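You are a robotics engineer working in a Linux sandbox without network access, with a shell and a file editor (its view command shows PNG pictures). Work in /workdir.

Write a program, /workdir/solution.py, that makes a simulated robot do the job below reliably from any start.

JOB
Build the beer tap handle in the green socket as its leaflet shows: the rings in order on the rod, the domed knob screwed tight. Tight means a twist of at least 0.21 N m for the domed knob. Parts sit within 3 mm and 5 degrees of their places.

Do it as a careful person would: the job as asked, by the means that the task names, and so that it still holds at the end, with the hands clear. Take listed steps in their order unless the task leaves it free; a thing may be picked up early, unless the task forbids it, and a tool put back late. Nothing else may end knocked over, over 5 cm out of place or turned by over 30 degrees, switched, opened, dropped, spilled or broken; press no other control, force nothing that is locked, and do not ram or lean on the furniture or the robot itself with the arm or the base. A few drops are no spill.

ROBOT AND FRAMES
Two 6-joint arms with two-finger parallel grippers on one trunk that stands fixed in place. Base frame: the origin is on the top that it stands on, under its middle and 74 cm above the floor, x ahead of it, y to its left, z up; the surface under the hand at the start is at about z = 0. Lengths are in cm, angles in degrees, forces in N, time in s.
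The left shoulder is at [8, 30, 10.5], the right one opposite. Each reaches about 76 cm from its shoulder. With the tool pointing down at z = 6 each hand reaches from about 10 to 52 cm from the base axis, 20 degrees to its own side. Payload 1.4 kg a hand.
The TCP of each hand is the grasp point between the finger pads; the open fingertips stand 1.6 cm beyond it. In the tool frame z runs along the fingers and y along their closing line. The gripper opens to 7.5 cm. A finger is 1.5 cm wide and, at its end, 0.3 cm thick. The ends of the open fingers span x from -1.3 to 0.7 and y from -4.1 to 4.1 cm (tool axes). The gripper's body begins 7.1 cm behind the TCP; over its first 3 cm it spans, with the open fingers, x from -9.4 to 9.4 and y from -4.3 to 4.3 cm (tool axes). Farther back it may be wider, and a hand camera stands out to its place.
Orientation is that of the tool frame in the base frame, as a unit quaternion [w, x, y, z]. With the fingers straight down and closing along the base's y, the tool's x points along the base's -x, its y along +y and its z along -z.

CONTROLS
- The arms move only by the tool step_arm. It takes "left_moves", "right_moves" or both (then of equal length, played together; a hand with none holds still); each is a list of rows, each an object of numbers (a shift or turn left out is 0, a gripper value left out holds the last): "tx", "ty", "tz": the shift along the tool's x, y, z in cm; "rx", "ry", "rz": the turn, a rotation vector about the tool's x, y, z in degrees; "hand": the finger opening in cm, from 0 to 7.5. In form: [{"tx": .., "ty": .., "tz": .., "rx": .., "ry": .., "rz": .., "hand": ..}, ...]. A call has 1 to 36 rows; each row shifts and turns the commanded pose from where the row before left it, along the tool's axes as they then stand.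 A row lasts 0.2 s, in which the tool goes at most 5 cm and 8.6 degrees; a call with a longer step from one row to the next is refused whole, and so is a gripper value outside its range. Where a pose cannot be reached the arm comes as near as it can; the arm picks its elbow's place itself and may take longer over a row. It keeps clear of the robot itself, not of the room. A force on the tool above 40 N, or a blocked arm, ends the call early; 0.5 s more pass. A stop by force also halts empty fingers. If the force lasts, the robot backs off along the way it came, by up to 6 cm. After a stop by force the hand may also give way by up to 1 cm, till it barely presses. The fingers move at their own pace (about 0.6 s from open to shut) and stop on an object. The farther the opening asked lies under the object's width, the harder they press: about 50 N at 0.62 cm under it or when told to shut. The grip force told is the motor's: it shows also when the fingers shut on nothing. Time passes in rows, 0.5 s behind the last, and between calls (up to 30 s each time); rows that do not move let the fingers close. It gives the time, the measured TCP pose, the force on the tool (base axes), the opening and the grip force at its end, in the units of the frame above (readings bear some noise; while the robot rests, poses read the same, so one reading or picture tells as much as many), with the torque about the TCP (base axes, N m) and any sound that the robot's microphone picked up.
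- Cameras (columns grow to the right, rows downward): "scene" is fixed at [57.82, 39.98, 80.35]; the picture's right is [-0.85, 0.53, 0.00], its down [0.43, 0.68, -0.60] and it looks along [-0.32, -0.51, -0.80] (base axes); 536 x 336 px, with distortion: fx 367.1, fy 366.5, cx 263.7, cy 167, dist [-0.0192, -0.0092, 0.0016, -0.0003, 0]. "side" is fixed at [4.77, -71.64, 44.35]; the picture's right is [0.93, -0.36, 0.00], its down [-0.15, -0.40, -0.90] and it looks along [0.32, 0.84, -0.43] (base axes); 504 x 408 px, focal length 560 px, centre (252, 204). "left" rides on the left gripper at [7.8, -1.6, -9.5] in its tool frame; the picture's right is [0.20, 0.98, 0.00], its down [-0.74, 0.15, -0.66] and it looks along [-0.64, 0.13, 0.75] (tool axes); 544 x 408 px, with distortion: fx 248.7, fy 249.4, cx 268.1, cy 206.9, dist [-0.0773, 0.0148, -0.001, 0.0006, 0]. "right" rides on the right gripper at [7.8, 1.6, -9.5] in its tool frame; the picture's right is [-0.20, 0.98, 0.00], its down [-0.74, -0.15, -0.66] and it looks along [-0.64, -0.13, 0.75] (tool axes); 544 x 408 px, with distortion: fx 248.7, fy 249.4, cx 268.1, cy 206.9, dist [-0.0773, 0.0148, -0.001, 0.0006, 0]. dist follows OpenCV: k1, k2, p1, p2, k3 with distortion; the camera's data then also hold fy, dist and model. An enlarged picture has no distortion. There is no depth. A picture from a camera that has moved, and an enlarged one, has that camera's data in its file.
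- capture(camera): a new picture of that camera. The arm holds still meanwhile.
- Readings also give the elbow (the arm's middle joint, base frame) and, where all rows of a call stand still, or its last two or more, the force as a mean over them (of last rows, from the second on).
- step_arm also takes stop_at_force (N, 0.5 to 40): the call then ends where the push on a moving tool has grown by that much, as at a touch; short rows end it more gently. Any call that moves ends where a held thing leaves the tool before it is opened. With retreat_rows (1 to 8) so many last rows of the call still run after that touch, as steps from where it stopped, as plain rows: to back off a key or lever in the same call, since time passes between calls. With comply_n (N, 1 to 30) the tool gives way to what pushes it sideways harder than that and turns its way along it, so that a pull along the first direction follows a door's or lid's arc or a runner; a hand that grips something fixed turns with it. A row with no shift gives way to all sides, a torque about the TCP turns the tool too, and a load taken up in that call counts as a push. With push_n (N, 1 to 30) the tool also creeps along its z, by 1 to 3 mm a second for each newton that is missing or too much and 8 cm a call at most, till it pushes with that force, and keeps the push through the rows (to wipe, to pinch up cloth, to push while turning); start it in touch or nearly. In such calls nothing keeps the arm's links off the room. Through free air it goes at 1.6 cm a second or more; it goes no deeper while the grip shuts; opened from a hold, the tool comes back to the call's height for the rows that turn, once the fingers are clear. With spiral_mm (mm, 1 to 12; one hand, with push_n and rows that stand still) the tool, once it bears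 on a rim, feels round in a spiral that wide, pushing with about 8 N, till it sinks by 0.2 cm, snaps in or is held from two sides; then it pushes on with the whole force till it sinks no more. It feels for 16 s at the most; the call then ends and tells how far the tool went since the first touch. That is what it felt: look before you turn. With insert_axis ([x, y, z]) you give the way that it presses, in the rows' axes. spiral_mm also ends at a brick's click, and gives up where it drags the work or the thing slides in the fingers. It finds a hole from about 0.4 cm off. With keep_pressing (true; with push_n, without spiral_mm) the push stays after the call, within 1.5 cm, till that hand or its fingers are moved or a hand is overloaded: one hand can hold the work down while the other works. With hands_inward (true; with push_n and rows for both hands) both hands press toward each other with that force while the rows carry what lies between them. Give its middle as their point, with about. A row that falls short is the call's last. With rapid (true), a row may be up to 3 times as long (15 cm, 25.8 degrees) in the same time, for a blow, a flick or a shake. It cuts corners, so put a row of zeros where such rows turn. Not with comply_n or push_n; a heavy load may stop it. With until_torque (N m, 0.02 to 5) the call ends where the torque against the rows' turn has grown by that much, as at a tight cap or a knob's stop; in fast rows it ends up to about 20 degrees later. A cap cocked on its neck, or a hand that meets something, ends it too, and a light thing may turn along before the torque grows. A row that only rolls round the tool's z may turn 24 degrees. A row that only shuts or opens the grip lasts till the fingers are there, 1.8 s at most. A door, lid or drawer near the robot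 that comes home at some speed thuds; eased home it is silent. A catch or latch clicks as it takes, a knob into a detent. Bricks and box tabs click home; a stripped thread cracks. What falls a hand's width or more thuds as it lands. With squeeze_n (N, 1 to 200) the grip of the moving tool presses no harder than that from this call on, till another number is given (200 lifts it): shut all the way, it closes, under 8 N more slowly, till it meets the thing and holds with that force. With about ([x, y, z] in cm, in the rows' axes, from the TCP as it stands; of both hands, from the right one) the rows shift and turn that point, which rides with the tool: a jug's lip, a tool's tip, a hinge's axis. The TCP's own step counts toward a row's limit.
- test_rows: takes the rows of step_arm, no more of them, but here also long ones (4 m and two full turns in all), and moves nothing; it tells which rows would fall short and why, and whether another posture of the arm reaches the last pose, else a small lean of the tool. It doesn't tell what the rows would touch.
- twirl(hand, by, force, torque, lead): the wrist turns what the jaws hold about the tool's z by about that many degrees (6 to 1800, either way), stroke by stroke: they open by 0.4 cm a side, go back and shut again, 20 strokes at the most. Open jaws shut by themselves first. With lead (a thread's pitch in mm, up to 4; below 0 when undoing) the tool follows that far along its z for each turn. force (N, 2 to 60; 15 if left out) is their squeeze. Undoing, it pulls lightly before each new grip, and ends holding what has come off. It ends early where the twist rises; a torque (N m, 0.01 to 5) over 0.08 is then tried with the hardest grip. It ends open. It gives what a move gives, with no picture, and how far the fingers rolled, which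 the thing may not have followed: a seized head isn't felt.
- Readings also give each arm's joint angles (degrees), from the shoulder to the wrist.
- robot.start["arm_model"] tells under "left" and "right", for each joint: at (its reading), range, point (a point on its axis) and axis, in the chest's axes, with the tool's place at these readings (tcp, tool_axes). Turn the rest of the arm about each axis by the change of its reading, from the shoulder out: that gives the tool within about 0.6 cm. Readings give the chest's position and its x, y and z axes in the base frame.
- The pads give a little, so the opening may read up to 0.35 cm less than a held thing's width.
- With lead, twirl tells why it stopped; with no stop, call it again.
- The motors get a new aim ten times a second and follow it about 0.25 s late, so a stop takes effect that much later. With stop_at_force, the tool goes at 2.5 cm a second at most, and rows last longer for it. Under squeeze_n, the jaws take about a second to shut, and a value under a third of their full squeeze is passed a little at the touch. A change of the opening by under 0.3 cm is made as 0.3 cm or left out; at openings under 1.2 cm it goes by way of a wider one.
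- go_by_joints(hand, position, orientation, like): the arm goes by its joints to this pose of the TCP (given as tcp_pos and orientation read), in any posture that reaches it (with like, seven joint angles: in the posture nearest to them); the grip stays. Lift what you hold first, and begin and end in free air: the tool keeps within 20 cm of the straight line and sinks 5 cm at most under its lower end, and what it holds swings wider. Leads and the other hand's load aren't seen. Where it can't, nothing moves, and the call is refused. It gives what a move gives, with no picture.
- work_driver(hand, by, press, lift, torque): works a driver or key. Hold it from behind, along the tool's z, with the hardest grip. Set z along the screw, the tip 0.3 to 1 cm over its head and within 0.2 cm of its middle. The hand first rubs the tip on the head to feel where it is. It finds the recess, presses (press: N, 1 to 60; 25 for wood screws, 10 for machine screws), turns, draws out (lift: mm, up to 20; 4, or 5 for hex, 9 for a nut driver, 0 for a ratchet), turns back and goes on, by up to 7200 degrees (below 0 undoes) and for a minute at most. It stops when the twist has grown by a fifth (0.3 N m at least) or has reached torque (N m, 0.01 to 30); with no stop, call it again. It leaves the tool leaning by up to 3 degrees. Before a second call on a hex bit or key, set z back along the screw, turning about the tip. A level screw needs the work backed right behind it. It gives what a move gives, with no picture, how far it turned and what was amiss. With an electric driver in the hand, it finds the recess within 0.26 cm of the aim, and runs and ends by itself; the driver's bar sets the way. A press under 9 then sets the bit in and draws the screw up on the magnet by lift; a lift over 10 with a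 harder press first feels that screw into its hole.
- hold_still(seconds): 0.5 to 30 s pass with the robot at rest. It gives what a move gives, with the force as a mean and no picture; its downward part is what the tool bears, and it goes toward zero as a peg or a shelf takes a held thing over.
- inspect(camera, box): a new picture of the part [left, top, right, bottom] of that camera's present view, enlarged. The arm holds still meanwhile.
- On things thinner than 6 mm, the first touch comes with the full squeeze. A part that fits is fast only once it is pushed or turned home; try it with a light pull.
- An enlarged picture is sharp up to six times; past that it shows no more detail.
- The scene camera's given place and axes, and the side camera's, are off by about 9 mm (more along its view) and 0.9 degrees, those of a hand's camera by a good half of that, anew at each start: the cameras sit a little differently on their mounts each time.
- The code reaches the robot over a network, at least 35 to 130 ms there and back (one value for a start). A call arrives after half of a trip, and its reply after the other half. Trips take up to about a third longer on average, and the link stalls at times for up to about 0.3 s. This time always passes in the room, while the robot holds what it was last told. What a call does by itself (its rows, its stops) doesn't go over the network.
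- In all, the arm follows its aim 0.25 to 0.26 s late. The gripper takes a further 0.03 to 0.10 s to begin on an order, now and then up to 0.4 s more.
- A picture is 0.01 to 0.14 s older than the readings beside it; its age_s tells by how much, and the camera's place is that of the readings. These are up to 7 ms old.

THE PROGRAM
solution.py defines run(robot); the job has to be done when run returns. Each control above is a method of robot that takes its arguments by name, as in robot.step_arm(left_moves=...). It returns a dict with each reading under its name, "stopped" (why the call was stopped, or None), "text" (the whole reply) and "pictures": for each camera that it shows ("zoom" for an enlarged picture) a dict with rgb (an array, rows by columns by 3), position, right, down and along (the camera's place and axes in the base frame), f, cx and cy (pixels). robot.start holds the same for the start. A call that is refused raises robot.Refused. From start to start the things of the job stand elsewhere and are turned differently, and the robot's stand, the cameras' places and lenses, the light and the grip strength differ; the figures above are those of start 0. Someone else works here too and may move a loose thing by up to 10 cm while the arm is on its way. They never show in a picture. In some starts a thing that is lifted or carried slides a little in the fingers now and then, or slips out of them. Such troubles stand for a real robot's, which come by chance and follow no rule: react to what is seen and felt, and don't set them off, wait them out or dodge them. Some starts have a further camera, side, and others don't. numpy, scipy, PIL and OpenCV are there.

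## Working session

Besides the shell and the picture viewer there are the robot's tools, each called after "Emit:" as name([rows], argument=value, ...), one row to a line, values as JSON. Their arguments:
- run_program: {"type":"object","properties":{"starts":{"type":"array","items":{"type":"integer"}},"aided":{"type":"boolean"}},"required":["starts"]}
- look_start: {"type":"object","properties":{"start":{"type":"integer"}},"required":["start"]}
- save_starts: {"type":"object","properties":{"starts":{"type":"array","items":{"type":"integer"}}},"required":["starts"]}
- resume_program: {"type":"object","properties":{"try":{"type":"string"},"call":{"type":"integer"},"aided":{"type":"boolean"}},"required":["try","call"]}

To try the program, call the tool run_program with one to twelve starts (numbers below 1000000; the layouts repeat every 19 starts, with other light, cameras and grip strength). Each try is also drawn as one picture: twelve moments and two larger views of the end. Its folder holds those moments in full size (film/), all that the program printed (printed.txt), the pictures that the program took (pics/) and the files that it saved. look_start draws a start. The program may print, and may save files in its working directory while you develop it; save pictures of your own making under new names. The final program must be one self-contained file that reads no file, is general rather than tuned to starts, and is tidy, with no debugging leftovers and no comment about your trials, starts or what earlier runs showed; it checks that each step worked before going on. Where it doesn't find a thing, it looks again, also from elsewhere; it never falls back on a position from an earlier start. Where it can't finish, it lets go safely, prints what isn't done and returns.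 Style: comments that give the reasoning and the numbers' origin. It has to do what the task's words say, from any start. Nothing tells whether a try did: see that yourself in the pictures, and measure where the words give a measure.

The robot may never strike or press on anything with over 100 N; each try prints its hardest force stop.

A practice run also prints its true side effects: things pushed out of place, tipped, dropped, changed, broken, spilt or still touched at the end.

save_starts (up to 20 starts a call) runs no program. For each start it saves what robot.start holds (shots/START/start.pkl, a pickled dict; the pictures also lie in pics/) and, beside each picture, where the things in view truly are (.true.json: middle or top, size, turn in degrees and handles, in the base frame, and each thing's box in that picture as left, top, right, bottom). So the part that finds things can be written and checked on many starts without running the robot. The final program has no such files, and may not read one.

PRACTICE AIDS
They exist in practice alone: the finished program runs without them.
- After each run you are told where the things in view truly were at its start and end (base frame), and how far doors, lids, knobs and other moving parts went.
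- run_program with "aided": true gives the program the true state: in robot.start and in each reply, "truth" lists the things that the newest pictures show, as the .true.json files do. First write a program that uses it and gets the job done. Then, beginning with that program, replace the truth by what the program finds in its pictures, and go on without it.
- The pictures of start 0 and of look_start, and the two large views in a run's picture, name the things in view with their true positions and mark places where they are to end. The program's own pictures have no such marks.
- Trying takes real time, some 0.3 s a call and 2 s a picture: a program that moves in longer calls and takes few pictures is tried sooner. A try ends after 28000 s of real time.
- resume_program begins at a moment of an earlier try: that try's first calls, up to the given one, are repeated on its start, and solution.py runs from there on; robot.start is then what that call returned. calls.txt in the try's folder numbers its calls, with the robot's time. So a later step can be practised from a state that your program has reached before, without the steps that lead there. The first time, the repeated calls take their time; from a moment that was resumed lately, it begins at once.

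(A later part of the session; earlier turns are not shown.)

```bash
cd /workdir; cat build.sh; wc -l src/*; cat src/a_head.py
```

```text
#!/bin/sh
# usage: ./build.sh [extra files appended]
cd /workdir && cat src/a_*.py src/c_*.py src/b_*.py src/d_*.py src/e_*.py src/f_*.py src/g_*.py "$@" 2>/dev/null > solution.py; python3 -m py_compile solution.py && wc -l solution.py
   110 src/a_head.py
   146 src/b_things.py
   208 src/c_vision.py
   354 src/d_arm.py
   152 src/e_room.py
   295 src/f_find.py
   603 src/g_job.py
  1868 total
"""Builds the beer tap handle: the rod into the socket, six rings onto the rod, the knob screwed tight.

The arms' readings are some degrees off, while a ring has under a millimetre of play on the rod. So each arm is first
calibrated with its hand camera on the socket, which is screwed down. Things are found by fitting their outlines to
the edges in enlarged pictures. Every part is measured again in the fingers, lowered by feel, and looked at in its
place before the next one is fetched.

A fit is judged by its share: the part of the outline that lies on edges. A thing in plain view has 0.7 to 0.95, and
mere clutter seldom over 0.4; the limits lie between, and lower where the place is known beforehand.

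Lengths are in cm, forces in N; angles are in radians unless a name or comment says degrees.
"""
import functools
import itertools
from dataclasses import dataclass

import cv2
import numpy as np
from scipy import ndimage
from scipy.optimize import least_squares
from scipy.spatial.transform import Rotation

UP = np.array([0.0, 0.0, 1.0])
EYE = np.eye(3)


class Trouble(Exception):
    """A step did not work; the message says what was seen or felt."""


# ---------------------------------------------------------------- geometry

def rot(vector):
    return Rotation.from_rotvec(vector).as_matrix()


def rotvec(matrix):
    return Rotation.from_matrix(matrix).as_rotvec()


def unit(v):
    return v / (np.linalg.norm(v, axis=-1, keepdims=True) + 1e-12)


def grid(*axes):
    """All combinations of the values along these axes, one to a row."""
    return np.stack(np.meshgrid(*axes, indexing="ij"), -1).reshape(-1, len(axes))


def spin(degrees):
    """Turn(s) about the vertical."""
    return rot(np.multiply.outer(np.radians(degrees), UP))


def aim(yaw, tilt):
    """Tool axes with the fingers pointing down, leaning by tilt towards the heading yaw (degrees)."""
    return spin(yaw) @ rot(np.multiply.outer(np.radians(tilt), [0, -1, 0])) @ np.diag([-1.0, 1.0, -1.0])


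def heading(R):
    """The yaw of aim() that belongs to these tool axes."""
    return np.degrees(np.arctan2(-R[..., 0, 1], R[..., 1, 1]))


def lean_to(axis):
    """The shortest turn that takes the vertical to this axis."""
    return rot(unit(np.cross(UP, axis)) * np.arccos(np.clip(axis[2], -1, 1)))


def wrap(angle, period):
    return (angle + period / 2) % period - period / 2


def first(entry):
    return entry[0]


@dataclass
class Pose:
    """A place and axes. Calling it takes points from its own frame to the outer one; @ chains two poses."""
    p: np.ndarray
    R: np.ndarray

    def __matmul__(self, other):
        return Pose(self.p + self.R @ other.p, self.R @ other.R)

    def __call__(self, points):
        return self.p + np.asarray(points) @ self.R.T

    def inverse(self):
        return Pose(-self.R.T @ self.p, self.R.T)

    def shifted(self, by):
        return Pose(self.p + by, self.R)

    def turned(self, turn, about):
        return Pose(about + turn @ (self.p - about), turn @ self.R)

    def yaw(self):
        """Degrees from the base's x to the x axis, seen from above."""
        return np.degrees(np.arctan2(self.R[1, 0], self.R[0, 0]))

    def spun(self, yaw):
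        """Turned about its own z axis to this yaw."""
        return Pose(self.p, self.R @ spin(yaw - self.yaw()))

    def lean(self):
        """Degrees between the z axis and the vertical."""
        return np.degrees(np.arccos(np.clip(self.R[2, 2], -1, 1)))
```

```bash
cd /workdir; cat -n src/g_job.py
```

```text
     1	
     2	
     3	# ---------------------------------------------------------------- the job
     4	
     5	# The wrist reaches the top of the rod only with the fingers leaning outward, so all is gripped at this tilt.
     6	TILT = 25
     7	GRASP_HEIGHT = 1.9       # of the TCP over a part's foot: the fingertips, 1.6 cm beyond, stay just above that
     8	ROD_GRASP = 10.6         # over the rod's foot: as low as it can be with the rod's tip clear of the palm
     9	HOVER = 4.0              # lifts fingertips and load over the tallest part
    10	PITCH, KNOB_START = 0.125, 17.0          # the rod's M8 thread, and the height of the knob's foot where it begins
    11	TIGHT, TORQUE_AIM = 0.21, 0.34           # N m; the aim leaves room for the reading's error, about 0.08
    12	
    13	
    14	def hold(axis_point, yaw, tilt=TILT, behind=None):
    15	    """The tool's pose for holding an upright thing. The pads' middle lies 1 cm beyond the TCP."""
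    16	    behind = np.sin(np.radians(tilt)) if behind is None else behind
    17	    return Pose(axis_point - behind * spin(yaw)[:, 0], aim(yaw, tilt))
    18	
    19	
    20	def opening(kind):
    21	    return 2 * kind.radius + 1.6
    22	
    23	
    24	class Job(Finder):
    25	    def __init__(self, robot):
    26	        super().__init__(robot)
    27	        self.undone = [ROD, *PARTS]
    28	        self.stack_top = ROD_SEAT + FERRULE_TOP
    29	        self.held = None                 # (arm, kind, its pose in the tool's axes) while something is carried
    30	        self.threaded = None             # the part that was last felt to go onto the rod
    31	        self.hanging = None              # the height of a part that is on the rod but not home
    32	        self.idle_torques = []           # readings while the knob turns freely: the joints' friction
    33	        self.twist = 0.0                 # the most that the knob has been tightened with
    34	
    35	    def build(self):
    36	        self.prepare()
    37	        self.persist(ROD, self.set_rod, self.rod_stands)
    38	        for ring in RINGS:
    39	            self.persist(ring, self.thread, self.sits)
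    40	        self.persist(KNOB, self.screw_on, self.sits)
    41	
    42	    def persist(self, kind, step, worked, tries=6):
    43	        """Does a step till the pictures show that it has worked."""
    44	        for _ in range(tries):
    45	            try:
    46	                step(kind)
    47	            except Trouble as trouble:
    48	                print(f"Trouble with the {kind.name}: {trouble}.")
    49	                self.recover()
    50	            try:
    51	                if not self.held and worked(kind):
    52	                    return self.undone.remove(kind)
    53	            except Trouble as trouble:
    54	                print(f"Trouble in looking at the {kind.name}: {trouble}.")
    55	        raise Trouble(f"the {kind.name} did not get to its place in {tries} tries")
    56	
    57	    def prepare(self):
    58	        """Finds everything, and learns the arms' errors while the socket is still bare."""
    59	        for arm in self.arms:            # a hand may start astride the rod, so it goes straight up
    60	            arm.glide(Pose(arm.tool().p + 8.8 * UP, aim(0, 22)))
    61	        self.find_socket()
    62	        self.calibrate(self.right, (21.5, 23), 5)
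    63	        self.calibrate(self.left, (21.5, 23), 5)
    64	        if not self.right.ready():
    65	            raise Trouble("the right hand's camera could not be calibrated")
    66	        self.chart()
    67	        if not (self.search(lambda: self.holder is not None, self.socket.p, 15) and self.rod_in_holder(4)):
    68	            raise Trouble("the rod was not found in its holder")
    69	        self.room.least_height = 2.4     # with the 1.5 cm that every way keeps, this clears any part
    70	        self.search(lambda: len(self.things) == len(PARTS), self.socket.p, 25)
    71	        self.chart()
    72	        self.calibrate(self.right, (6, 14), 5)
    73	
    74	    # -- moves that all steps use
    75	
    76	    def best_heading(self, arm, poses, width, skip, headings=None):
    77	        """The heading at which the tool takes all of poses(heading) most freely, and its merit (negative: none does)."""
    78	        bearing = arm.bearing(poses(0)[0].p)
    79	        headings = bearing + np.arange(-135, 136, 5) if headings is None else np.array(headings)
    80	        tried = [pose for h in headings for pose in poses(h)]
    81	        q, slack = arm.solve(np.array([t.p for t in tried]), np.array([t.R for t in tried]))
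    82	        slack = slack.reshape(len(headings), -1).min(1)
    83	        room = arm.clearance(q, self.room, width, skip).reshape(len(headings), -1).min(1)
    84	        merit = np.minimum(room, 2.5) + np.minimum(slack, 20) / 20 + 1 - np.abs(wrap(headings - bearing, 360)) / 180
    85	        merit[(room < 0.3) | (slack < 3)] = -1
    86	        return headings[merit.argmax()], merit.max()
    87	
    88	    def sink(self, arm, top, start, depth, step, give=0.5):
    89	        """Lowers the tool under the pose top, from start to depth, till it lags by give. Returns how far it is down.
    90	
    91	        The arm yields about 5 N/cm, so the lag tells of a touch long before the force reading does.
    92	        """
    93	        for asked in np.linspace(start, depth, int((depth - start) / step) + 2)[1:]:
    94	            arm.glide(top.shifted(-asked * UP), 0.6, free=False)
    95	            sunk = top.p[2] - arm.tool().p[2]
    96	            if asked - sunk > give:
    97	                break
    98	        return sunk
    99	
   100	    def work_in(self, arm, top, depth, step):
   101	        """Sinks a part into its fit, with a tremor wherever it catches. Returns how far it is down."""
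   102	        sunk = 0.0
   103	        for _ in range(5):
   104	            sunk = self.sink(arm, top, min(sunk, depth), depth, step)
   105	            if sunk > depth - 0.2:
   106	                break
   107	            caught = sunk
   108	            arm.shake()
   109	            sunk = top.p[2] - arm.tool().p[2]
   110	            if sunk < caught + 0.25:
   111	                break
   112	        return sunk
   113	
   114	    def let_go(self, arm, width):
   115	        """Opens where the hand stands, and leaves: level if the rod may be between the fingers, else upward."""
   116	        now = arm.tool()
   117	        arm.glide(now, free=False)
   118	        arm.grip(width)
   119	        arm.load = arm.load[:0]
   120	        if self.held and self.held[0] is arm:
   121	            self.held = None
   122	        if arm.clearance([arm.q], self.room, 0, [name for name in self.room.posts if name != "rod"] + ["table"]) < 1:
   123	            ahead = spin(heading(now.R))[:, 0]
   124	            arm.glide(now.shifted(0.7 * UP - np.copysign(5.5, ahead @ now.R[:, 2]) * ahead))
   125	        elif now.p[2] < GRASP_HEIGHT + HOVER:
   126	            arm.glide(now.shifted((GRASP_HEIGHT + HOVER - now.p[2]) * UP))
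   127	
   128	    def recover(self, for_good=False):
   129	        """After trouble: what is still in the fingers is set down, and the hand gets clear.
   130	
   131	        The rod stands on the table only just, so it stays in the hand while there is another try.
   132	        """
   133	        for arm in self.arms:
   134	            try:
   135	                if self.held and self.held[0] is arm:
   136	                    _, kind, grip = self.held
   137	                    arm.call([{}, {}])
   138	                    foot = (arm.tool() @ grip).p
   139	                    threaded = kind is not ROD and np.hypot(*(foot - self.socket.p)[:2]) < 1 and foot[2] < TIP_HEIGHT - 0.2
   140	                    if arm.width < kind.radius:
   141	                        self.last_seen[kind] = foot * [1, 1, 0]
   142	                    elif not threaded:
   143	                        arm.glide(arm.tool().shifted(max(HOVER - foot[2], 0.5) * UP), 0.7)
   144	                        if kind is ROD and not for_good:
   145	                            continue
   146	                        self.put_down(arm, kind, grip)
   147	                self.let_go(arm, 6.5)
   148	            except Trouble as trouble:
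   149	                print(f"While getting clear: {trouble}.")
   150	
   151	    def leave(self):
   152	        """Parks the arms. Something for which no spot was found is lowered till it touches, and let go there."""
   153	        for arm in self.arms:
   154	            try:
   155	                if self.held and self.held[0] is arm:
   156	                    self.sink(arm, arm.tool(), 0, arm.tool().p[2], 0.5)
   157	                    self.let_go(arm, 6.5)
   158	                self.park(arm)
   159	            except Trouble as trouble:
   160	                print(f"While parking: {trouble}.")
   161	
   162	    # -- the rod
   163	
   164	    def sight_rod(self, rod, outline=rod_outline):
   165	        """The pose of the rod from close by, and the share of its outline that fits."""
   166	        view = self.right.look(rod(np.vstack([rectangle(2, 2), rectangle(1, ROD_LENGTH)])))
   167	        poses = [Pose(rod.p, rod.R @ rot(np.radians(lean))) for lean in grid(*[[0, -1.2, 1.2]] * 2, [0])]
   168	        pose, share = locate(view, outline, poses, 0.7, [0.2, 0.2, 0.2, 0.02, 0.02, 0.001])
   169	        self.trace("rod near", "", view, outline, pose, share)
   170	        return pose, share
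   171	
   172	    def grip_rod(self, rod):
   173	        arm = self.right
   174	        grip, self.last_seen[ROD] = arm.tool().inverse() @ rod, rod.p * [1, 1, 0]
   175	        arm.grip(0)
   176	        if not 0.5 < arm.width < 1.4:
   177	            raise Trouble("the rod is not in the fingers")
   178	        self.held = arm, ROD, grip
   179	
   180	    def fallen_grasps(self, rod):
   181	        """Free grasps from above on the fallen rod. A good one is near its heavy foot, but leaves room to stand it up."""
   182	        arm, grasps = self.right, []
   183	        hand = arm.hand_points(3.5)
   184	        for along, turn, tilt in grid(np.arange(8, SHAFT_TOP - 0.9, 1.5), [0, 180], np.arange(-30, 36, 5)):
   185	            R = aim(np.degrees(np.arctan2(*rod.R[1::-1, 2])) + turn, tilt)
   186	            grasp = Pose(rod(along * UP) - 0.7 * R[:, 2], R)       # as deep as the fingertips reach past it on the table
   187	            q, slack = arm.solve(grasp.p + np.outer([0.3, HOVER + 1], UP), R)
   188	            height = (rod.inverse() @ grasp)(hand)[:, 2].min()
   189	            clear = arm.clearance(q, self.room, 3.5, ["table"]).min() > 0.3 and grasp(hand[hand[:, 2] < -2])[:, 2].min() > 1
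   190	            if slack.min() > 3 and height > 0.7 and clear:
   191	                grasps.append((min(height, 5) - 0.4 * along, grasp))
   192	        return [grasp for _, grasp in sorted(grasps, key=lambda entry: -entry[0])]
   193	
   194	    def lift_fallen_rod(self):
   195	        arm, rod, self.rod = self.right, self.rod, None
   196	        self.room.posts.pop("rod")
   197	        arm.grip(3.5)
   198	        for grasp in self.fallen_grasps(rod):
   199	            hover = grasp.shifted((HOVER + 1) * UP)
   200	            if arm.may_pass([hover, grasp]) and self.reach(arm, hover):
   201	                break
   202	        else:
   203	            raise Trouble("no free grasp on the fallen rod")
   204	        seen, share = self.sight_rod(rod, fallen_outline)
   205	        if share < 0.35:
   206	            raise Trouble("the rod is not where it seemed to be")
   207	        along = rod.inverse()(grasp.p) * UP
   208	        sideways = (seen(along) - rod(along)) @ grasp.R[:, 1] * grasp.R[:, 1]
   209	        above = grasp.shifted(sideways + 0.6 * UP)
   210	        arm.glide(above, 1.0)
   211	        arm.settle(above, 0.1, 3)
   212	        self.sink(arm, above, 0.3, 0.9, 0.3, 0.45)
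   213	        self.grip_rod(Pose(rod.p + sideways, np.c_[np.cross(grasp.R[:, 1], rod.R[:, 2]), grasp.R[:, 1], rod.R[:, 2]]))
   214	        arm.glide(hover, 0.7)
   215	        arm.load = self.held[2](np.vstack([ROD.box(0.7), np.outer(np.arange(3, 15, 3), UP)]))
   216	
   217	    def take_rod(self):
   218	        """Grips the standing rod along its lean, and sets it upright."""
   219	        arm, rod, self.rod = self.right, self.rod, None
   220	
   221	        def poses(yaw):
   222	            grasp, upright = hold(ROD_GRASP * UP, yaw), Pose(rod(0.8 * UP) - 0.8 * UP, EYE)
   223	            return [rod @ hold(ROD_GRASP * UP, yaw, behind=6), rod @ grasp, upright @ grasp, (upright @ grasp).shifted(6 * UP)]
   224	
   225	        yaw, merit = self.best_heading(arm, poses, 5, ["rod"])
   226	        if merit < 0:
   227	            raise Trouble("no free grasp on the rod")
   228	        self.use(arm)
   229	        arm.grip(6.5)
   230	        self.go(arm, poses(yaw)[0])
   231	        rod, share = self.sight_rod(rod)
   232	        if share < 0.45:
   233	            raise Trouble("the rod is not where it was")
   234	        _, grasp, raised, _ = poses(yaw)
   235	        arm.glide(grasp, 1.0)
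   236	        arm.settle(grasp, 0.08, 4)
   237	        self.grip_rod(rod)
   238	        arm.glide(raised, 0.5, free=False)
   239	
   240	    def held_rod(self, margin):
   241	        """Measures the pose of the held rod, which may have slid or swung, from the part of it round its foot."""
   242	        (arm, _, grip), pivot = self.held, ROD_GRASP * UP
   243	        tool = arm.tool()
   244	        expected = tool @ grip @ Pose(pivot, EYE)
   245	        view = arm.look((tool @ grip)(grid([-margin, margin], [-margin, margin], [2 - margin, 5])))
   246	        view.hidden[:] = 0
   247	        shank, swings = about(shank_outline, pivot), [rot(np.radians(a) * tool.R[:, 1]) for a in (0, -4, 4, -8, 8, -12, 12)]
   248	        # Between the pads it can slide and swing, but hardly shift sideways; so the spreads are in the hand's heading.
   249	        pose, spread = expected.spun(heading(tool.R)), [0.6, 0.1, 0.4, 0.05, 0.12, 0.001]
   250	        guesses = [pose.shifted(-slide * UP).turned(swing, tool.p)
   251	                   for swing in swings for slide in (*np.arange(0, 6, 0.7), -0.7, -1.4)]
   252	        pose, _ = locate(view, shank, guesses, 1.0, spread, 0.8)
   253	        pose, _ = locate(view, shank, [pose.turned(swing, pose(FERRULE_TOP * UP - pivot)) for swing in swings[:5]], 0.1, spread, 1)
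   254	        guesses = [base.spun(expected.yaw() + turn) for base in (expected, pose) for turn in range(-30, 30, 10)]
   255	        pose, share = locate(view, about(foot_outline, pivot), guesses, 1.0, [0.1, 0.1, 0.15, 0.03, 0.03, 0.15], 1)
   256	        self.trace("foot", "", view, about(foot_outline, pivot), pose, share)
   257	        if share < 0.5 or arm.width < 0.5:
   258	            raise Trouble("the rod's foot is not seen under the hand")
< truncated lines 259-364 >
...view = arm.look(foot + kind.box(2.0))          # it may have been moved since it was last seen
   365	            pose, score = self.recognise(view, kind, foot + kind.height / 2 * UP, 1.5)
   366	            self.forget(kind)
   367	            if score > 0.5:
   368	                self.note(kind, pose)
   369	                if np.linalg.norm((pose.p - foot)[:2]) < 1.0:
   370	                    grip = self.pick(arm, kind, yaw, tilt)
   371	                    if arm is self.right and tilt == TILT:
   372	                        return grip
   373	                    self.put_down(arm, kind, grip)
   374	        raise Trouble(f"the {kind.name} keeps changing its place")
   375	
   376	    def approach(self, kind, foot):
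   377	        """Hovers over the part by the best plan that has a free way, and gives that plan."""
   378	        for arm, yaw, tilt in self.grasp_plans(kind, foot):
   379	            hover, grasp = (hold(foot + (GRASP_HEIGHT + rise) * UP, yaw, tilt) for rise in (HOVER, 0))
   380	            self.use(arm)
   381	            arm.grip(opening(kind))
   382	            if arm.may_pass([hover, grasp]) and self.reach(arm, hover):
   383	                return arm, yaw, tilt
   384	        self.forget(kind)
   385	        raise Trouble(f"no free grasp on the {kind.name}")
   386	
   387	    def pick(self, arm, kind, yaw, tilt):
   388	        """Takes the part off the table and gives its pose in the tool's axes."""
   389	        # A ring that narrows upward is only safe by its lowest rim. So the fingertips press on the table, their
   390	        # lowest corners square to the ring's middle, and squeeze no harder than it takes to drag them shut.
   391	        tapers = kind.bore and kind.wall[-1][0] < kind.wall[0][0]
   392	        corner = aim(0, tilt) @ [np.interp(tilt, [-20, 20], [-0.75, 0.5]), 0, 1.6]
   393	        foot = self.things[kind].p
   394	        above = hold(foot + (GRASP_HEIGHT + 0.5) * UP, yaw, tilt, corner[0] - 0.14 if tapers else None)
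   395	        arm.glide(above, 1.0)
   396	        arm.settle(above, 0.07, 4)
   397	        sunk = self.sink(arm, above, 0.5, 1.8 if tapers else 0.5, 0.3, 0.45)
   398	        for lag in (0.7, 0.85, 1.0, 1.15) if tapers else ():
   399	            if arm.force[2] < 10.5:
   400	                arm.glide(above.shifted(-(sunk + lag) * UP), free=False)
   401	        grip = arm.tool().inverse() @ Pose(foot, spin(yaw))
   402	        self.forget(kind)
   403	        for squeeze in (12, 17, 24) if tapers else (40,):
   404	            if arm.width > 2 * kind.radius + 0.05:
   405	                arm.grip(0, squeeze)
   406	        self.held, self.threaded = (arm, kind, grip), None
   407	        arm.glide(above.shifted((HOVER - 0.3) * UP), 1.0)
   408	        return self.in_hand(arm, kind, grip, arm.look((arm.tool() @ grip)(kind.box(0.8))))
   409	
   410	    def in_hand(self, arm, kind, grip, view):
   411	        """The held part's pose in the tool's axes, which was last known to be grip. It may have swung or tipped."""
   412	        view.hidden[:] = 0
   413	        expected = arm.tool() @ grip
   414	        guesses = [expected.turned(rot(arm.tool().R[:, 1] * swing) @ rot(expected.R[:, 0] * tip), expected(0.8 * UP))
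   415	                   for tip, swing in np.radians(grid([0, -9, 9], [0, -7, 7, -14, 14, -21, 21]))]
   416	        pose, share = locate(view, kind.outline, guesses, 1.0, [0.2, 0.1, 0.15, 0.03, 0.08, 0.001])
   417	        self.trace("in hand", kind.name, view, kind.outline, pose, share)
   418	        if share < 0.55 or arm.width < 1.4 * kind.radius:
   419	            raise Trouble(f"the {kind.name} is not seen in the fingers")
   420	        grip = arm.tool().inverse() @ pose
   421	        arm.load, self.held = grip(kind.corners(8)), (arm, kind, grip)
   422	        return grip
   423	
   424	    def put_down(self, arm, kind, grip):
   425	        """Sets the held part on a free spot where the right hand can take it easily."""
   426	        spots = CELLS[np.linalg.norm(CELLS - self.right.chain.points[0], axis=1) > 23]     # nearer, the arm is in its own way
   427	        free = np.minimum(self.room.distance(spots, ["table"]), 8) - 0.08 * np.linalg.norm(spots - arm.tool().p, axis=1)
   428	        for spot in spots[np.argsort(-free - self.random.uniform(0, 0.5, len(free)))[:150]] * [1, 1, 0]:
   429	            def poses(yaw):
   430	                return [Pose(spot + z * UP, spin(yaw)) @ grip.inverse() for z in (HOVER, 0.6)]
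   431	            if self.grasp_plan(self.right, kind, spot, TILT)[1] > 3.8:
   432	                yaw, merit = self.best_heading(arm, poses, opening(kind), ["table"])
   433	                hover, low = poses(yaw)
   434	                if merit > 3 and self.reach(arm, hover):
   435	                    self.examine(arm, spot + UP)           # someone may have put a part there
   436	                    if self.room.distance(spot[None] + UP, ["table"])[0] > kind.radius + 1:
   437	                        break
   438	        else:
   439	            raise Trouble(f"no free spot for the {kind.name}")
   440	        arm.glide(low, 1.0)
   441	        self.sink(arm, low, 0.3, 1.8, 0.3, 0.45)
   442	        if kind is ROD:
   443	            self.note_rod(Pose(spot, EYE))
   444	        else:
   445	            self.note(kind, Pose(spot, EYE))
   446	        self.let_go(arm, max(opening(kind), 4.5))
   447	
   448	    # -- the rings
   449	
   450	    def over_tip(self, kind, grip, yaw):
   451	        """Brings the held part 4 mm over the rod's tip, both measured in one picture. Gives the tool's pose there."""
   452	        arm, tip = self.right, Pose(self.socket.p + TIP_HEIGHT * UP, spin(yaw))
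   453	        self.go(arm, tip.shifted(2.2 * UP) @ grip.inverse())       # from 2 cm up, the part does not hide the tip
   454	        view = arm.look(np.vstack([(arm.tool() @ grip)(kind.box(0.4)), tip(rectangle(1, -3))]))
   455	        grip = self.in_hand(arm, kind, grip, view)
   456	        outline = functools.partial(tip_outline, bare=min(4.0, TIP_HEIGHT - self.stack_top - 0.3))
   457	        seen, share = locate(view, outline, [tip], 0.5, [0.1, 0.15, 0.03, 0.005, 0.005, 0.001])
   458	        self.trace("tip", kind.name, view, outline, seen, share)
   459	        return Pose((seen if share > 0.5 else tip).p + 0.4 * UP, tip.R) @ grip.inverse()
   460	
   461	    def put_on(self, kind, yaw, depth, enough):
   462	        """Lowers the held part over the rod's tip by depth, or at least by enough. Gives the pose it began from."""
   463	        arm = self.right
   464	        for attempt in range(5):
   465	            top = self.over_tip(kind, self.held[2], yaw)
   466	            top = top.shifted(self.random.normal(0, 0.04 * min(attempt, 2), 3) * [1, 1, 0])
   467	            arm.glide(top, 0.6)
   468	            arm.settle(top)
   469	            if self.work_in(arm, top, depth, 0.35) > enough:
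   470	                self.threaded = kind
   471	                return top
   472	            arm.glide(top.shifted(1.8 * UP), 0.6)
   473	        raise Trouble(f"the {kind.name} does not go onto the rod")
   474	
   475	    def on_rod(self, grip, heights, swings=(0,)):
   476	        """The best heading for holding a part on the rod at these heights, and its merit."""
   477	        def poses(yaw):
   478	            return [Pose(self.socket.p + z * UP, spin(yaw + s)) @ grip.inverse() for z in heights for s in swings]
   479	        return self.best_heading(self.right, poses, 5.8, ["rod", "stack"])
   480	
   481	    def grip_on_rod(self, kind, yaw, squeeze):
   482	        """Takes hold of the part that hangs on the rod, coming in level. Gives its pose in the tool's axes."""
   483	        arm, part = self.right, Pose(self.socket.p + self.hanging * UP, spin(yaw))
   484	        grasp = part @ hold(GRASP_HEIGHT * UP, 0)
   485	        arm.grip(opening(kind))
   486	        self.go(arm, part @ hold(GRASP_HEIGHT * UP, 0, behind=6))
   487	        arm.glide(grasp, 1.0)
   488	        arm.settle(grasp, 0.08, 3)
   489	        self.held, self.hanging = (arm, kind, arm.tool().inverse() @ part), None
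   490	        arm.grip(0, squeeze)
   491	        return self.held[2]
   492	
   493	    def thread(self, kind):
   494	        arm, loose = self.right, self.hanging is None
   495	        lowest = max(self.stack_top, TIP_HEIGHT - 8.8)             # its seat, or where the rod's tip nears the palm
   496	        height = TIP_HEIGHT + 0.4 if loose else self.hanging
   497	        grip = self.fetch(kind) if loose else hold(GRASP_HEIGHT * UP, 0).inverse()
   498	        yaw, merit = self.on_rod(grip, (height + 1.8, lowest))
   499	        if merit < 0:
   500	            raise Trouble(f"the {kind.name} cannot be held over the rod")
   501	        depth = min(2.6, max(height - lowest, 0.5))                # past the shoulder under the thread, where it may catch
   502	        if loose:
   503	            top = self.put_on(kind, yaw, depth, 1.0)               # 6 mm of rod in its bore hold it captive
   504	        else:
   505	            self.grip_on_rod(kind, yaw, 12)
   506	            top = arm.tool()
   507	            arm.shake()
   508	            self.work_in(arm, top, depth, 0.35)
   509	        if top.p[2] - arm.tool().p[2] > depth - 0.3:
   510	            self.sink(arm, top, depth, max(height - lowest, depth), 1.2, 0.8)
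   511	        self.let_go(arm, opening(kind))                            # it slides the rest of the way
   512	
   513	    def sits(self, kind):
   514	        """Whether the part shows on top of the stack, which it then counts to. Notes if it hangs higher on the rod."""
   515	        self.hanging = None
   516	        if kind in self.things:
   517	            return False
   518	        seats = [Pose(self.socket.p + z * UP, EYE) for z in np.arange(self.stack_top, TIP_HEIGHT, 0.7)]
   519	        for glance, _ in enumerate(self.glances(np.vstack([seats[0](kind.box(0)), seats[-1](kind.box(0))]))):
   520	            tried, fits = seats if glance else seats[:1], []
   521	            view = self.right.look(np.vstack([seat(kind.box(1.0)) for seat in tried]))
   522	            for seat in tried:
   523	                pose, _ = locate(view, kind.outline, [seat], 0.4, [0.1, 0.1, 0.3, 0.01, 0.01, 0.001])
   524	                points, tangents = placed(kind.outline, view, pose)
   525	                upper = points[:, 2] > pose.p[2] + kind.height / 5          # the stack alone would show the lower rim
   526	                fits.append((on_edge(view, pose, *view.edges(*view.normals(points[upper], tangents[upper]), 3)).mean(), pose))
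   527	            share, pose = max(fits, key=lambda entry: entry[0])
   528	            self.trace("sits", kind.name, view, kind.outline, pose, share)
   529	            if share > (0.46 if kind is self.threaded else 0.62):       # the leaflet behind has outlines of its own
   530	                self.hanging = pose.p[2]
   531	                if pose.p[2] < self.stack_top + 0.35:
   532	                    break
   533	        else:
   534	            return False
   535	        if kind is KNOB and self.twist < TORQUE_AIM:
   536	            return False
   537	        self.stack_top, self.hanging = self.stack_top + kind.height, None
   538	        self.room.posts["stack"] = (*self.socket.p[:2], 2.1, self.stack_top)
   539	        self.loose.remove(kind)
   540	        return True
   541	
   542	    # -- the knob
   543	
   544	    def screw_on(self, kind):
   545	        """Turns the knob stroke by stroke. The hand leans, so a stroke swings all of it round the rod."""
   546	        arm, loose = self.right, self.hanging is None
   547	        grip = self.fetch(kind) if loose else hold(GRASP_HEIGHT * UP, 0).inverse()
   548	        for swing in (55, 45, 35, 25):
   549	            middle, merit = self.on_rod(grip, (KNOB_START + 0.5, self.stack_top), (-swing, 0, swing))
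   550	            if merit > 2.5:
   551	                break
   552	        if loose:
   553	            height, top = KNOB_START, self.put_on(kind, middle, 1.5, TIP_HEIGHT + 0.4 - KNOB_START - 0.2)
   554	            grip = self.held[2]
   555	        else:
   556	            height, grip, top = self.hanging, self.grip_on_rod(kind, middle, 15), arm.tool()
   557	        axis, turned_from, self.twist = (top @ grip).p * [1, 1, 0], middle, 0.0
   558	
   559	        def turn(start, end, z, free):
   560	            poses = [Pose(axis + z * UP, spin(yaw)) @ grip.inverse() for yaw in np.linspace(start, end, int(abs(end - start) / 6) + 2)[1:]]
   561	            postures, slack = arm.solve(np.array([pose.p for pose in poses]), np.array([pose.R for pose in poses]), arm.q)
   562	            if slack.min() < 0:
   563	                raise Trouble("the wrist cannot make the stroke")
   564	            arm.follow(postures, free)
   565	            return poses[-1]
   566	
   567	        for _ in range(int(11 * 180 / swing)):             # it takes about six turns
   568	            if height > self.stack_top + PITCH / 2:        # running down, in a light grip that slips at the seat
   569	                turn(turned_from, middle - swing, height - 0.35, False)
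   570	                self.idle_torques.append(arm.torque[2])
   571	                height -= PITCH * (turned_from - middle + swing) / 360
   572	                self.trace_knob(height, arm.torque[2])
   573	            else:
   574	                height = self.stack_top
   575	                for yaw in np.arange(turned_from, middle - swing + 1, -5):
   576	                    turn(yaw, yaw - 5, height - 0.2, False)
   577	                    self.twist = arm.torque[2] - np.median(self.idle_torques[:12] or 0.1)
   578	                    self.trace_knob(height, self.twist)
   579	                    if self.twist > TORQUE_AIM:
   580	                        print(f"The knob is tight: {self.twist:.2f} N m, where {TIGHT} are asked.")
   581	                        return self.let_go(arm, opening(kind))
   582	            arm.glide(arm.tool(), free=False)
   583	            arm.grip(opening(kind))
   584	            self.held, turned_from = None, middle + swing
   585	            arm.settle(turn(middle - swing, turned_from, height, True), 0.08, 2)
   586	            arm.grip(0, 15 if height > self.stack_top + PITCH / 2 else 45)
   587	            if arm.width < 1.4 * kind.radius:
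   588	                raise Trouble("the knob is no longer on the rod")
   589	        raise Trouble("the knob does not get tight")
   590	
   591	    def trace_knob(self, *args):
   592	        pass
   593	
   594	
   595	def run(robot):
   596	    job = Job(robot)
   597	    try:
   598	        job.build()
   599	        print("The tap handle is built.")
   600	    except Trouble as trouble:
   601	        print(f"Giving up: {trouble}. Not done: {', '.join(kind.name for kind in job.undone)}.")
   602	        job.recover(for_good=True)
   603	    job.leave()
```

```bash
cd /workdir; sed -n 255,366p src/g_job.py; cat dev/ed.py
```

```text
        pose, share = locate(view, about(foot_outline, pivot), guesses, 1.0, [0.1, 0.1, 0.15, 0.03, 0.03, 0.15], 1)
        self.trace("foot", "", view, about(foot_outline, pivot), pose, share)
        if share < 0.5 or arm.width < 0.5:
            raise Trouble("the rod's foot is not seen under the hand")
        rod = pose @ Pose(-pivot, EYE)
        self.held = arm, ROD, arm.tool().inverse() @ rod
        arm.load = self.held[2](rectangle(FERRULE, 0))
        return rod

    def raise_rod(self):
        """Goes straight up till the foot is seen to be well clear of holder and socket."""
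        arm, clear = self.right, SOCKET_TOP + 3
        for _ in range(4):
            arm.glide(arm.tool().shifted(max(clear + 1 - (arm.tool() @ self.held[2]).p[2], 0) * UP), 0.7)
            if self.held_rod(3.5).p[2] > clear:
                return
        raise Trouble("the rod keeps sliding down in the fingers")

    def over_hole(self):
        """Brings the rod's foot 1.2 cm over the hole, whose dark shows it well, turned so that the hexagons agree."""
        arm, hole = self.right, self.socket
        skip = ["rod", "table", "plate", "boss", "holder", *(kind.name for kind in PARTS)]

        def poses(yaw):                  # at this heading of the tool
            return [Pose(hole.p + z * UP, spin(yaw - offset)) @ grip.inverse() for z in (SOCKET_TOP + gap, ROD_SEAT)]

        for gap in (4.0, 1.2, 1.2, 1.2):
            grip = self.held[2]
            offset = heading(grip.inverse().R)
            yaw, merit = self.best_heading(arm, poses, 5, skip, hole.yaw() + offset + np.arange(-180, 180, 60))
            if merit < 0:
                raise Trouble("no free way to hold the rod over the hole")
            self.go(arm, poses(yaw)[0], skip if gap < 2 else ["rod"])
            arm.settle(poses(yaw)[0], 0.1, 3)
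            rod = self.held_rod(2 if gap < 2 else 3.5)
            if np.linalg.norm(rod.p - hole((SOCKET_TOP + 1.2) * UP)) < 0.6 and abs(wrap(rod.yaw() - hole.yaw(), 60)) < 10:
                return rod
        raise Trouble("the rod does not stay put in the fingers")

    def insert_rod(self):
        arm, hole, depth = self.right, self.socket, SOCKET_TOP + 0.3 - ROD_SEAT
        for attempt in range(5):
            self.raise_rod()
            yaw = self.over_hole().yaw()
            off = self.random.normal(0, min(attempt, 2) / 2, 3)        # in case the picture misleads alike each time
            yaw += 3 * off[2] - wrap(yaw - hole.yaw(), 60)
            top = Pose(hole.p + [0.07 * off[0], 0.07 * off[1], SOCKET_TOP + 0.3], spin(yaw)) @ self.held[2].inverse()
            arm.glide(top, 0.6)
            arm.settle(top)
            if self.work_in(arm, top, depth + 0.6, 0.3) > depth - 0.4:
                self.room.posts["rod"], self.last_seen[ROD] = (*hole.p[:2], 0.6, TIP_HEIGHT), hole.p
                return self.let_go(arm, 6.5)
        raise Trouble("the rod's foot does not enter the hole")

    def set_rod(self, _):
        if not self.held and self.rod is None:
            self.find_dropped_rod()
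        if not self.held and self.rod.lean() > 20:
            self.lift_fallen_rod()
        if self.held and Pose(UP, aim(0, TILT) @ self.held[2].R).lean() > 18:
            self.put_down(*self.held)    # held across the fingers it cannot go in; once on its foot, it is taken anew
        if not self.held:
            self.take_rod()
        self.insert_rod()

    def glances(self, points):
        """Stops wherever the hand camera has the points in sight: where it is, if it does, then at two other places."""
        arm = self.right
        arm.lens.pose = arm.camera()
        if arm.lens.shows(arm.lens.pixels(points.mean(0, keepdims=True)), 30).all():
            yield
        yield from self.tour(arm, points, (points[:, 2].max() - 4, 23), 2, [arm.q])

    def rod_stands(self, _):
        seat = Pose(self.socket.p + ROD_SEAT * UP, EYE)
        for _ in self.glances(seat(np.vstack([rectangle(1, 2), rectangle(0.5, ROD_LENGTH)]))):
            pose, share = self.sight_rod(seat)
            if share > 0.5 and abs(pose.p[2] - ROD_SEAT) < 0.5 and pose.lean() < 4:
                self.room.posts["rod"] = (*self.socket.p[:2], 0.6, TIP_HEIGHT)
                return True
        return False

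    # -- picking up and setting down

    def grasp_plan(self, arm, kind, foot, tilt):
        def poses(yaw):
            return [hold(foot + (GRASP_HEIGHT + rise) * UP, yaw, tilt) for rise in (0, HOVER)]
        return self.best_heading(arm, poses, opening(kind), [kind.name, "table"])

    def grasp_plans(self, kind, foot):
        """Arms, headings and tilts to take the part with, best first. The right arm at the working tilt is preferred."""
        yaw, merit = self.grasp_plan(self.right, kind, foot, TILT)
        if merit > 2.6:
            yield self.right, yaw, TILT
        plans = []
        for arm, tilt in itertools.product(filter(Arm.ready, self.arms), (-28, -20, -10, 0, 10, TILT, 35, 42)):
            yaw, merit = self.grasp_plan(arm, kind, foot, tilt)
            if merit > 0:
                plans.append((merit + 0.7 * (arm is self.right and tilt == TILT) - abs(tilt - 15) / 100, arm, yaw, tilt))
        for plan in sorted(plans, key=lambda plan: -plan[0]):
            yield plan[1:]

    def fetch(self, kind):
        """Gets the part into the right hand at the working tilt, by way of a better spot if need be."""
        if self.held:
            raise Trouble("a hand is not empty")
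        for _ in range(5):
            foot = self.place_of(kind).p
            arm, yaw, tilt = self.approach(kind, foot)
            view = arm.look(foot + kind.box(2.0))          # it may have been moved since it was last seen
            pose, score = self.recognise(view, kind, foot + kind.height / 2 * UP, 1.5)
            self.forget(kind)
def sub(p,old,new):
    s=open(p).read(); assert s.count(old)>=1,(p,old[:60]); open(p,'w').write(s.replace(old,new))
def between(p,a,b,new):
    s=open(p).read(); i=s.index(a); j=s.index(b,i) if b else len(s); open(p,'w').write(s[:i]+new+s[j:])
A,B,C,D,E,F,G=['/workdir/src/'+n+'.py' for n in('a_head','b_things','c_vision','d_arm','e_room','f_find','g_job')]
```

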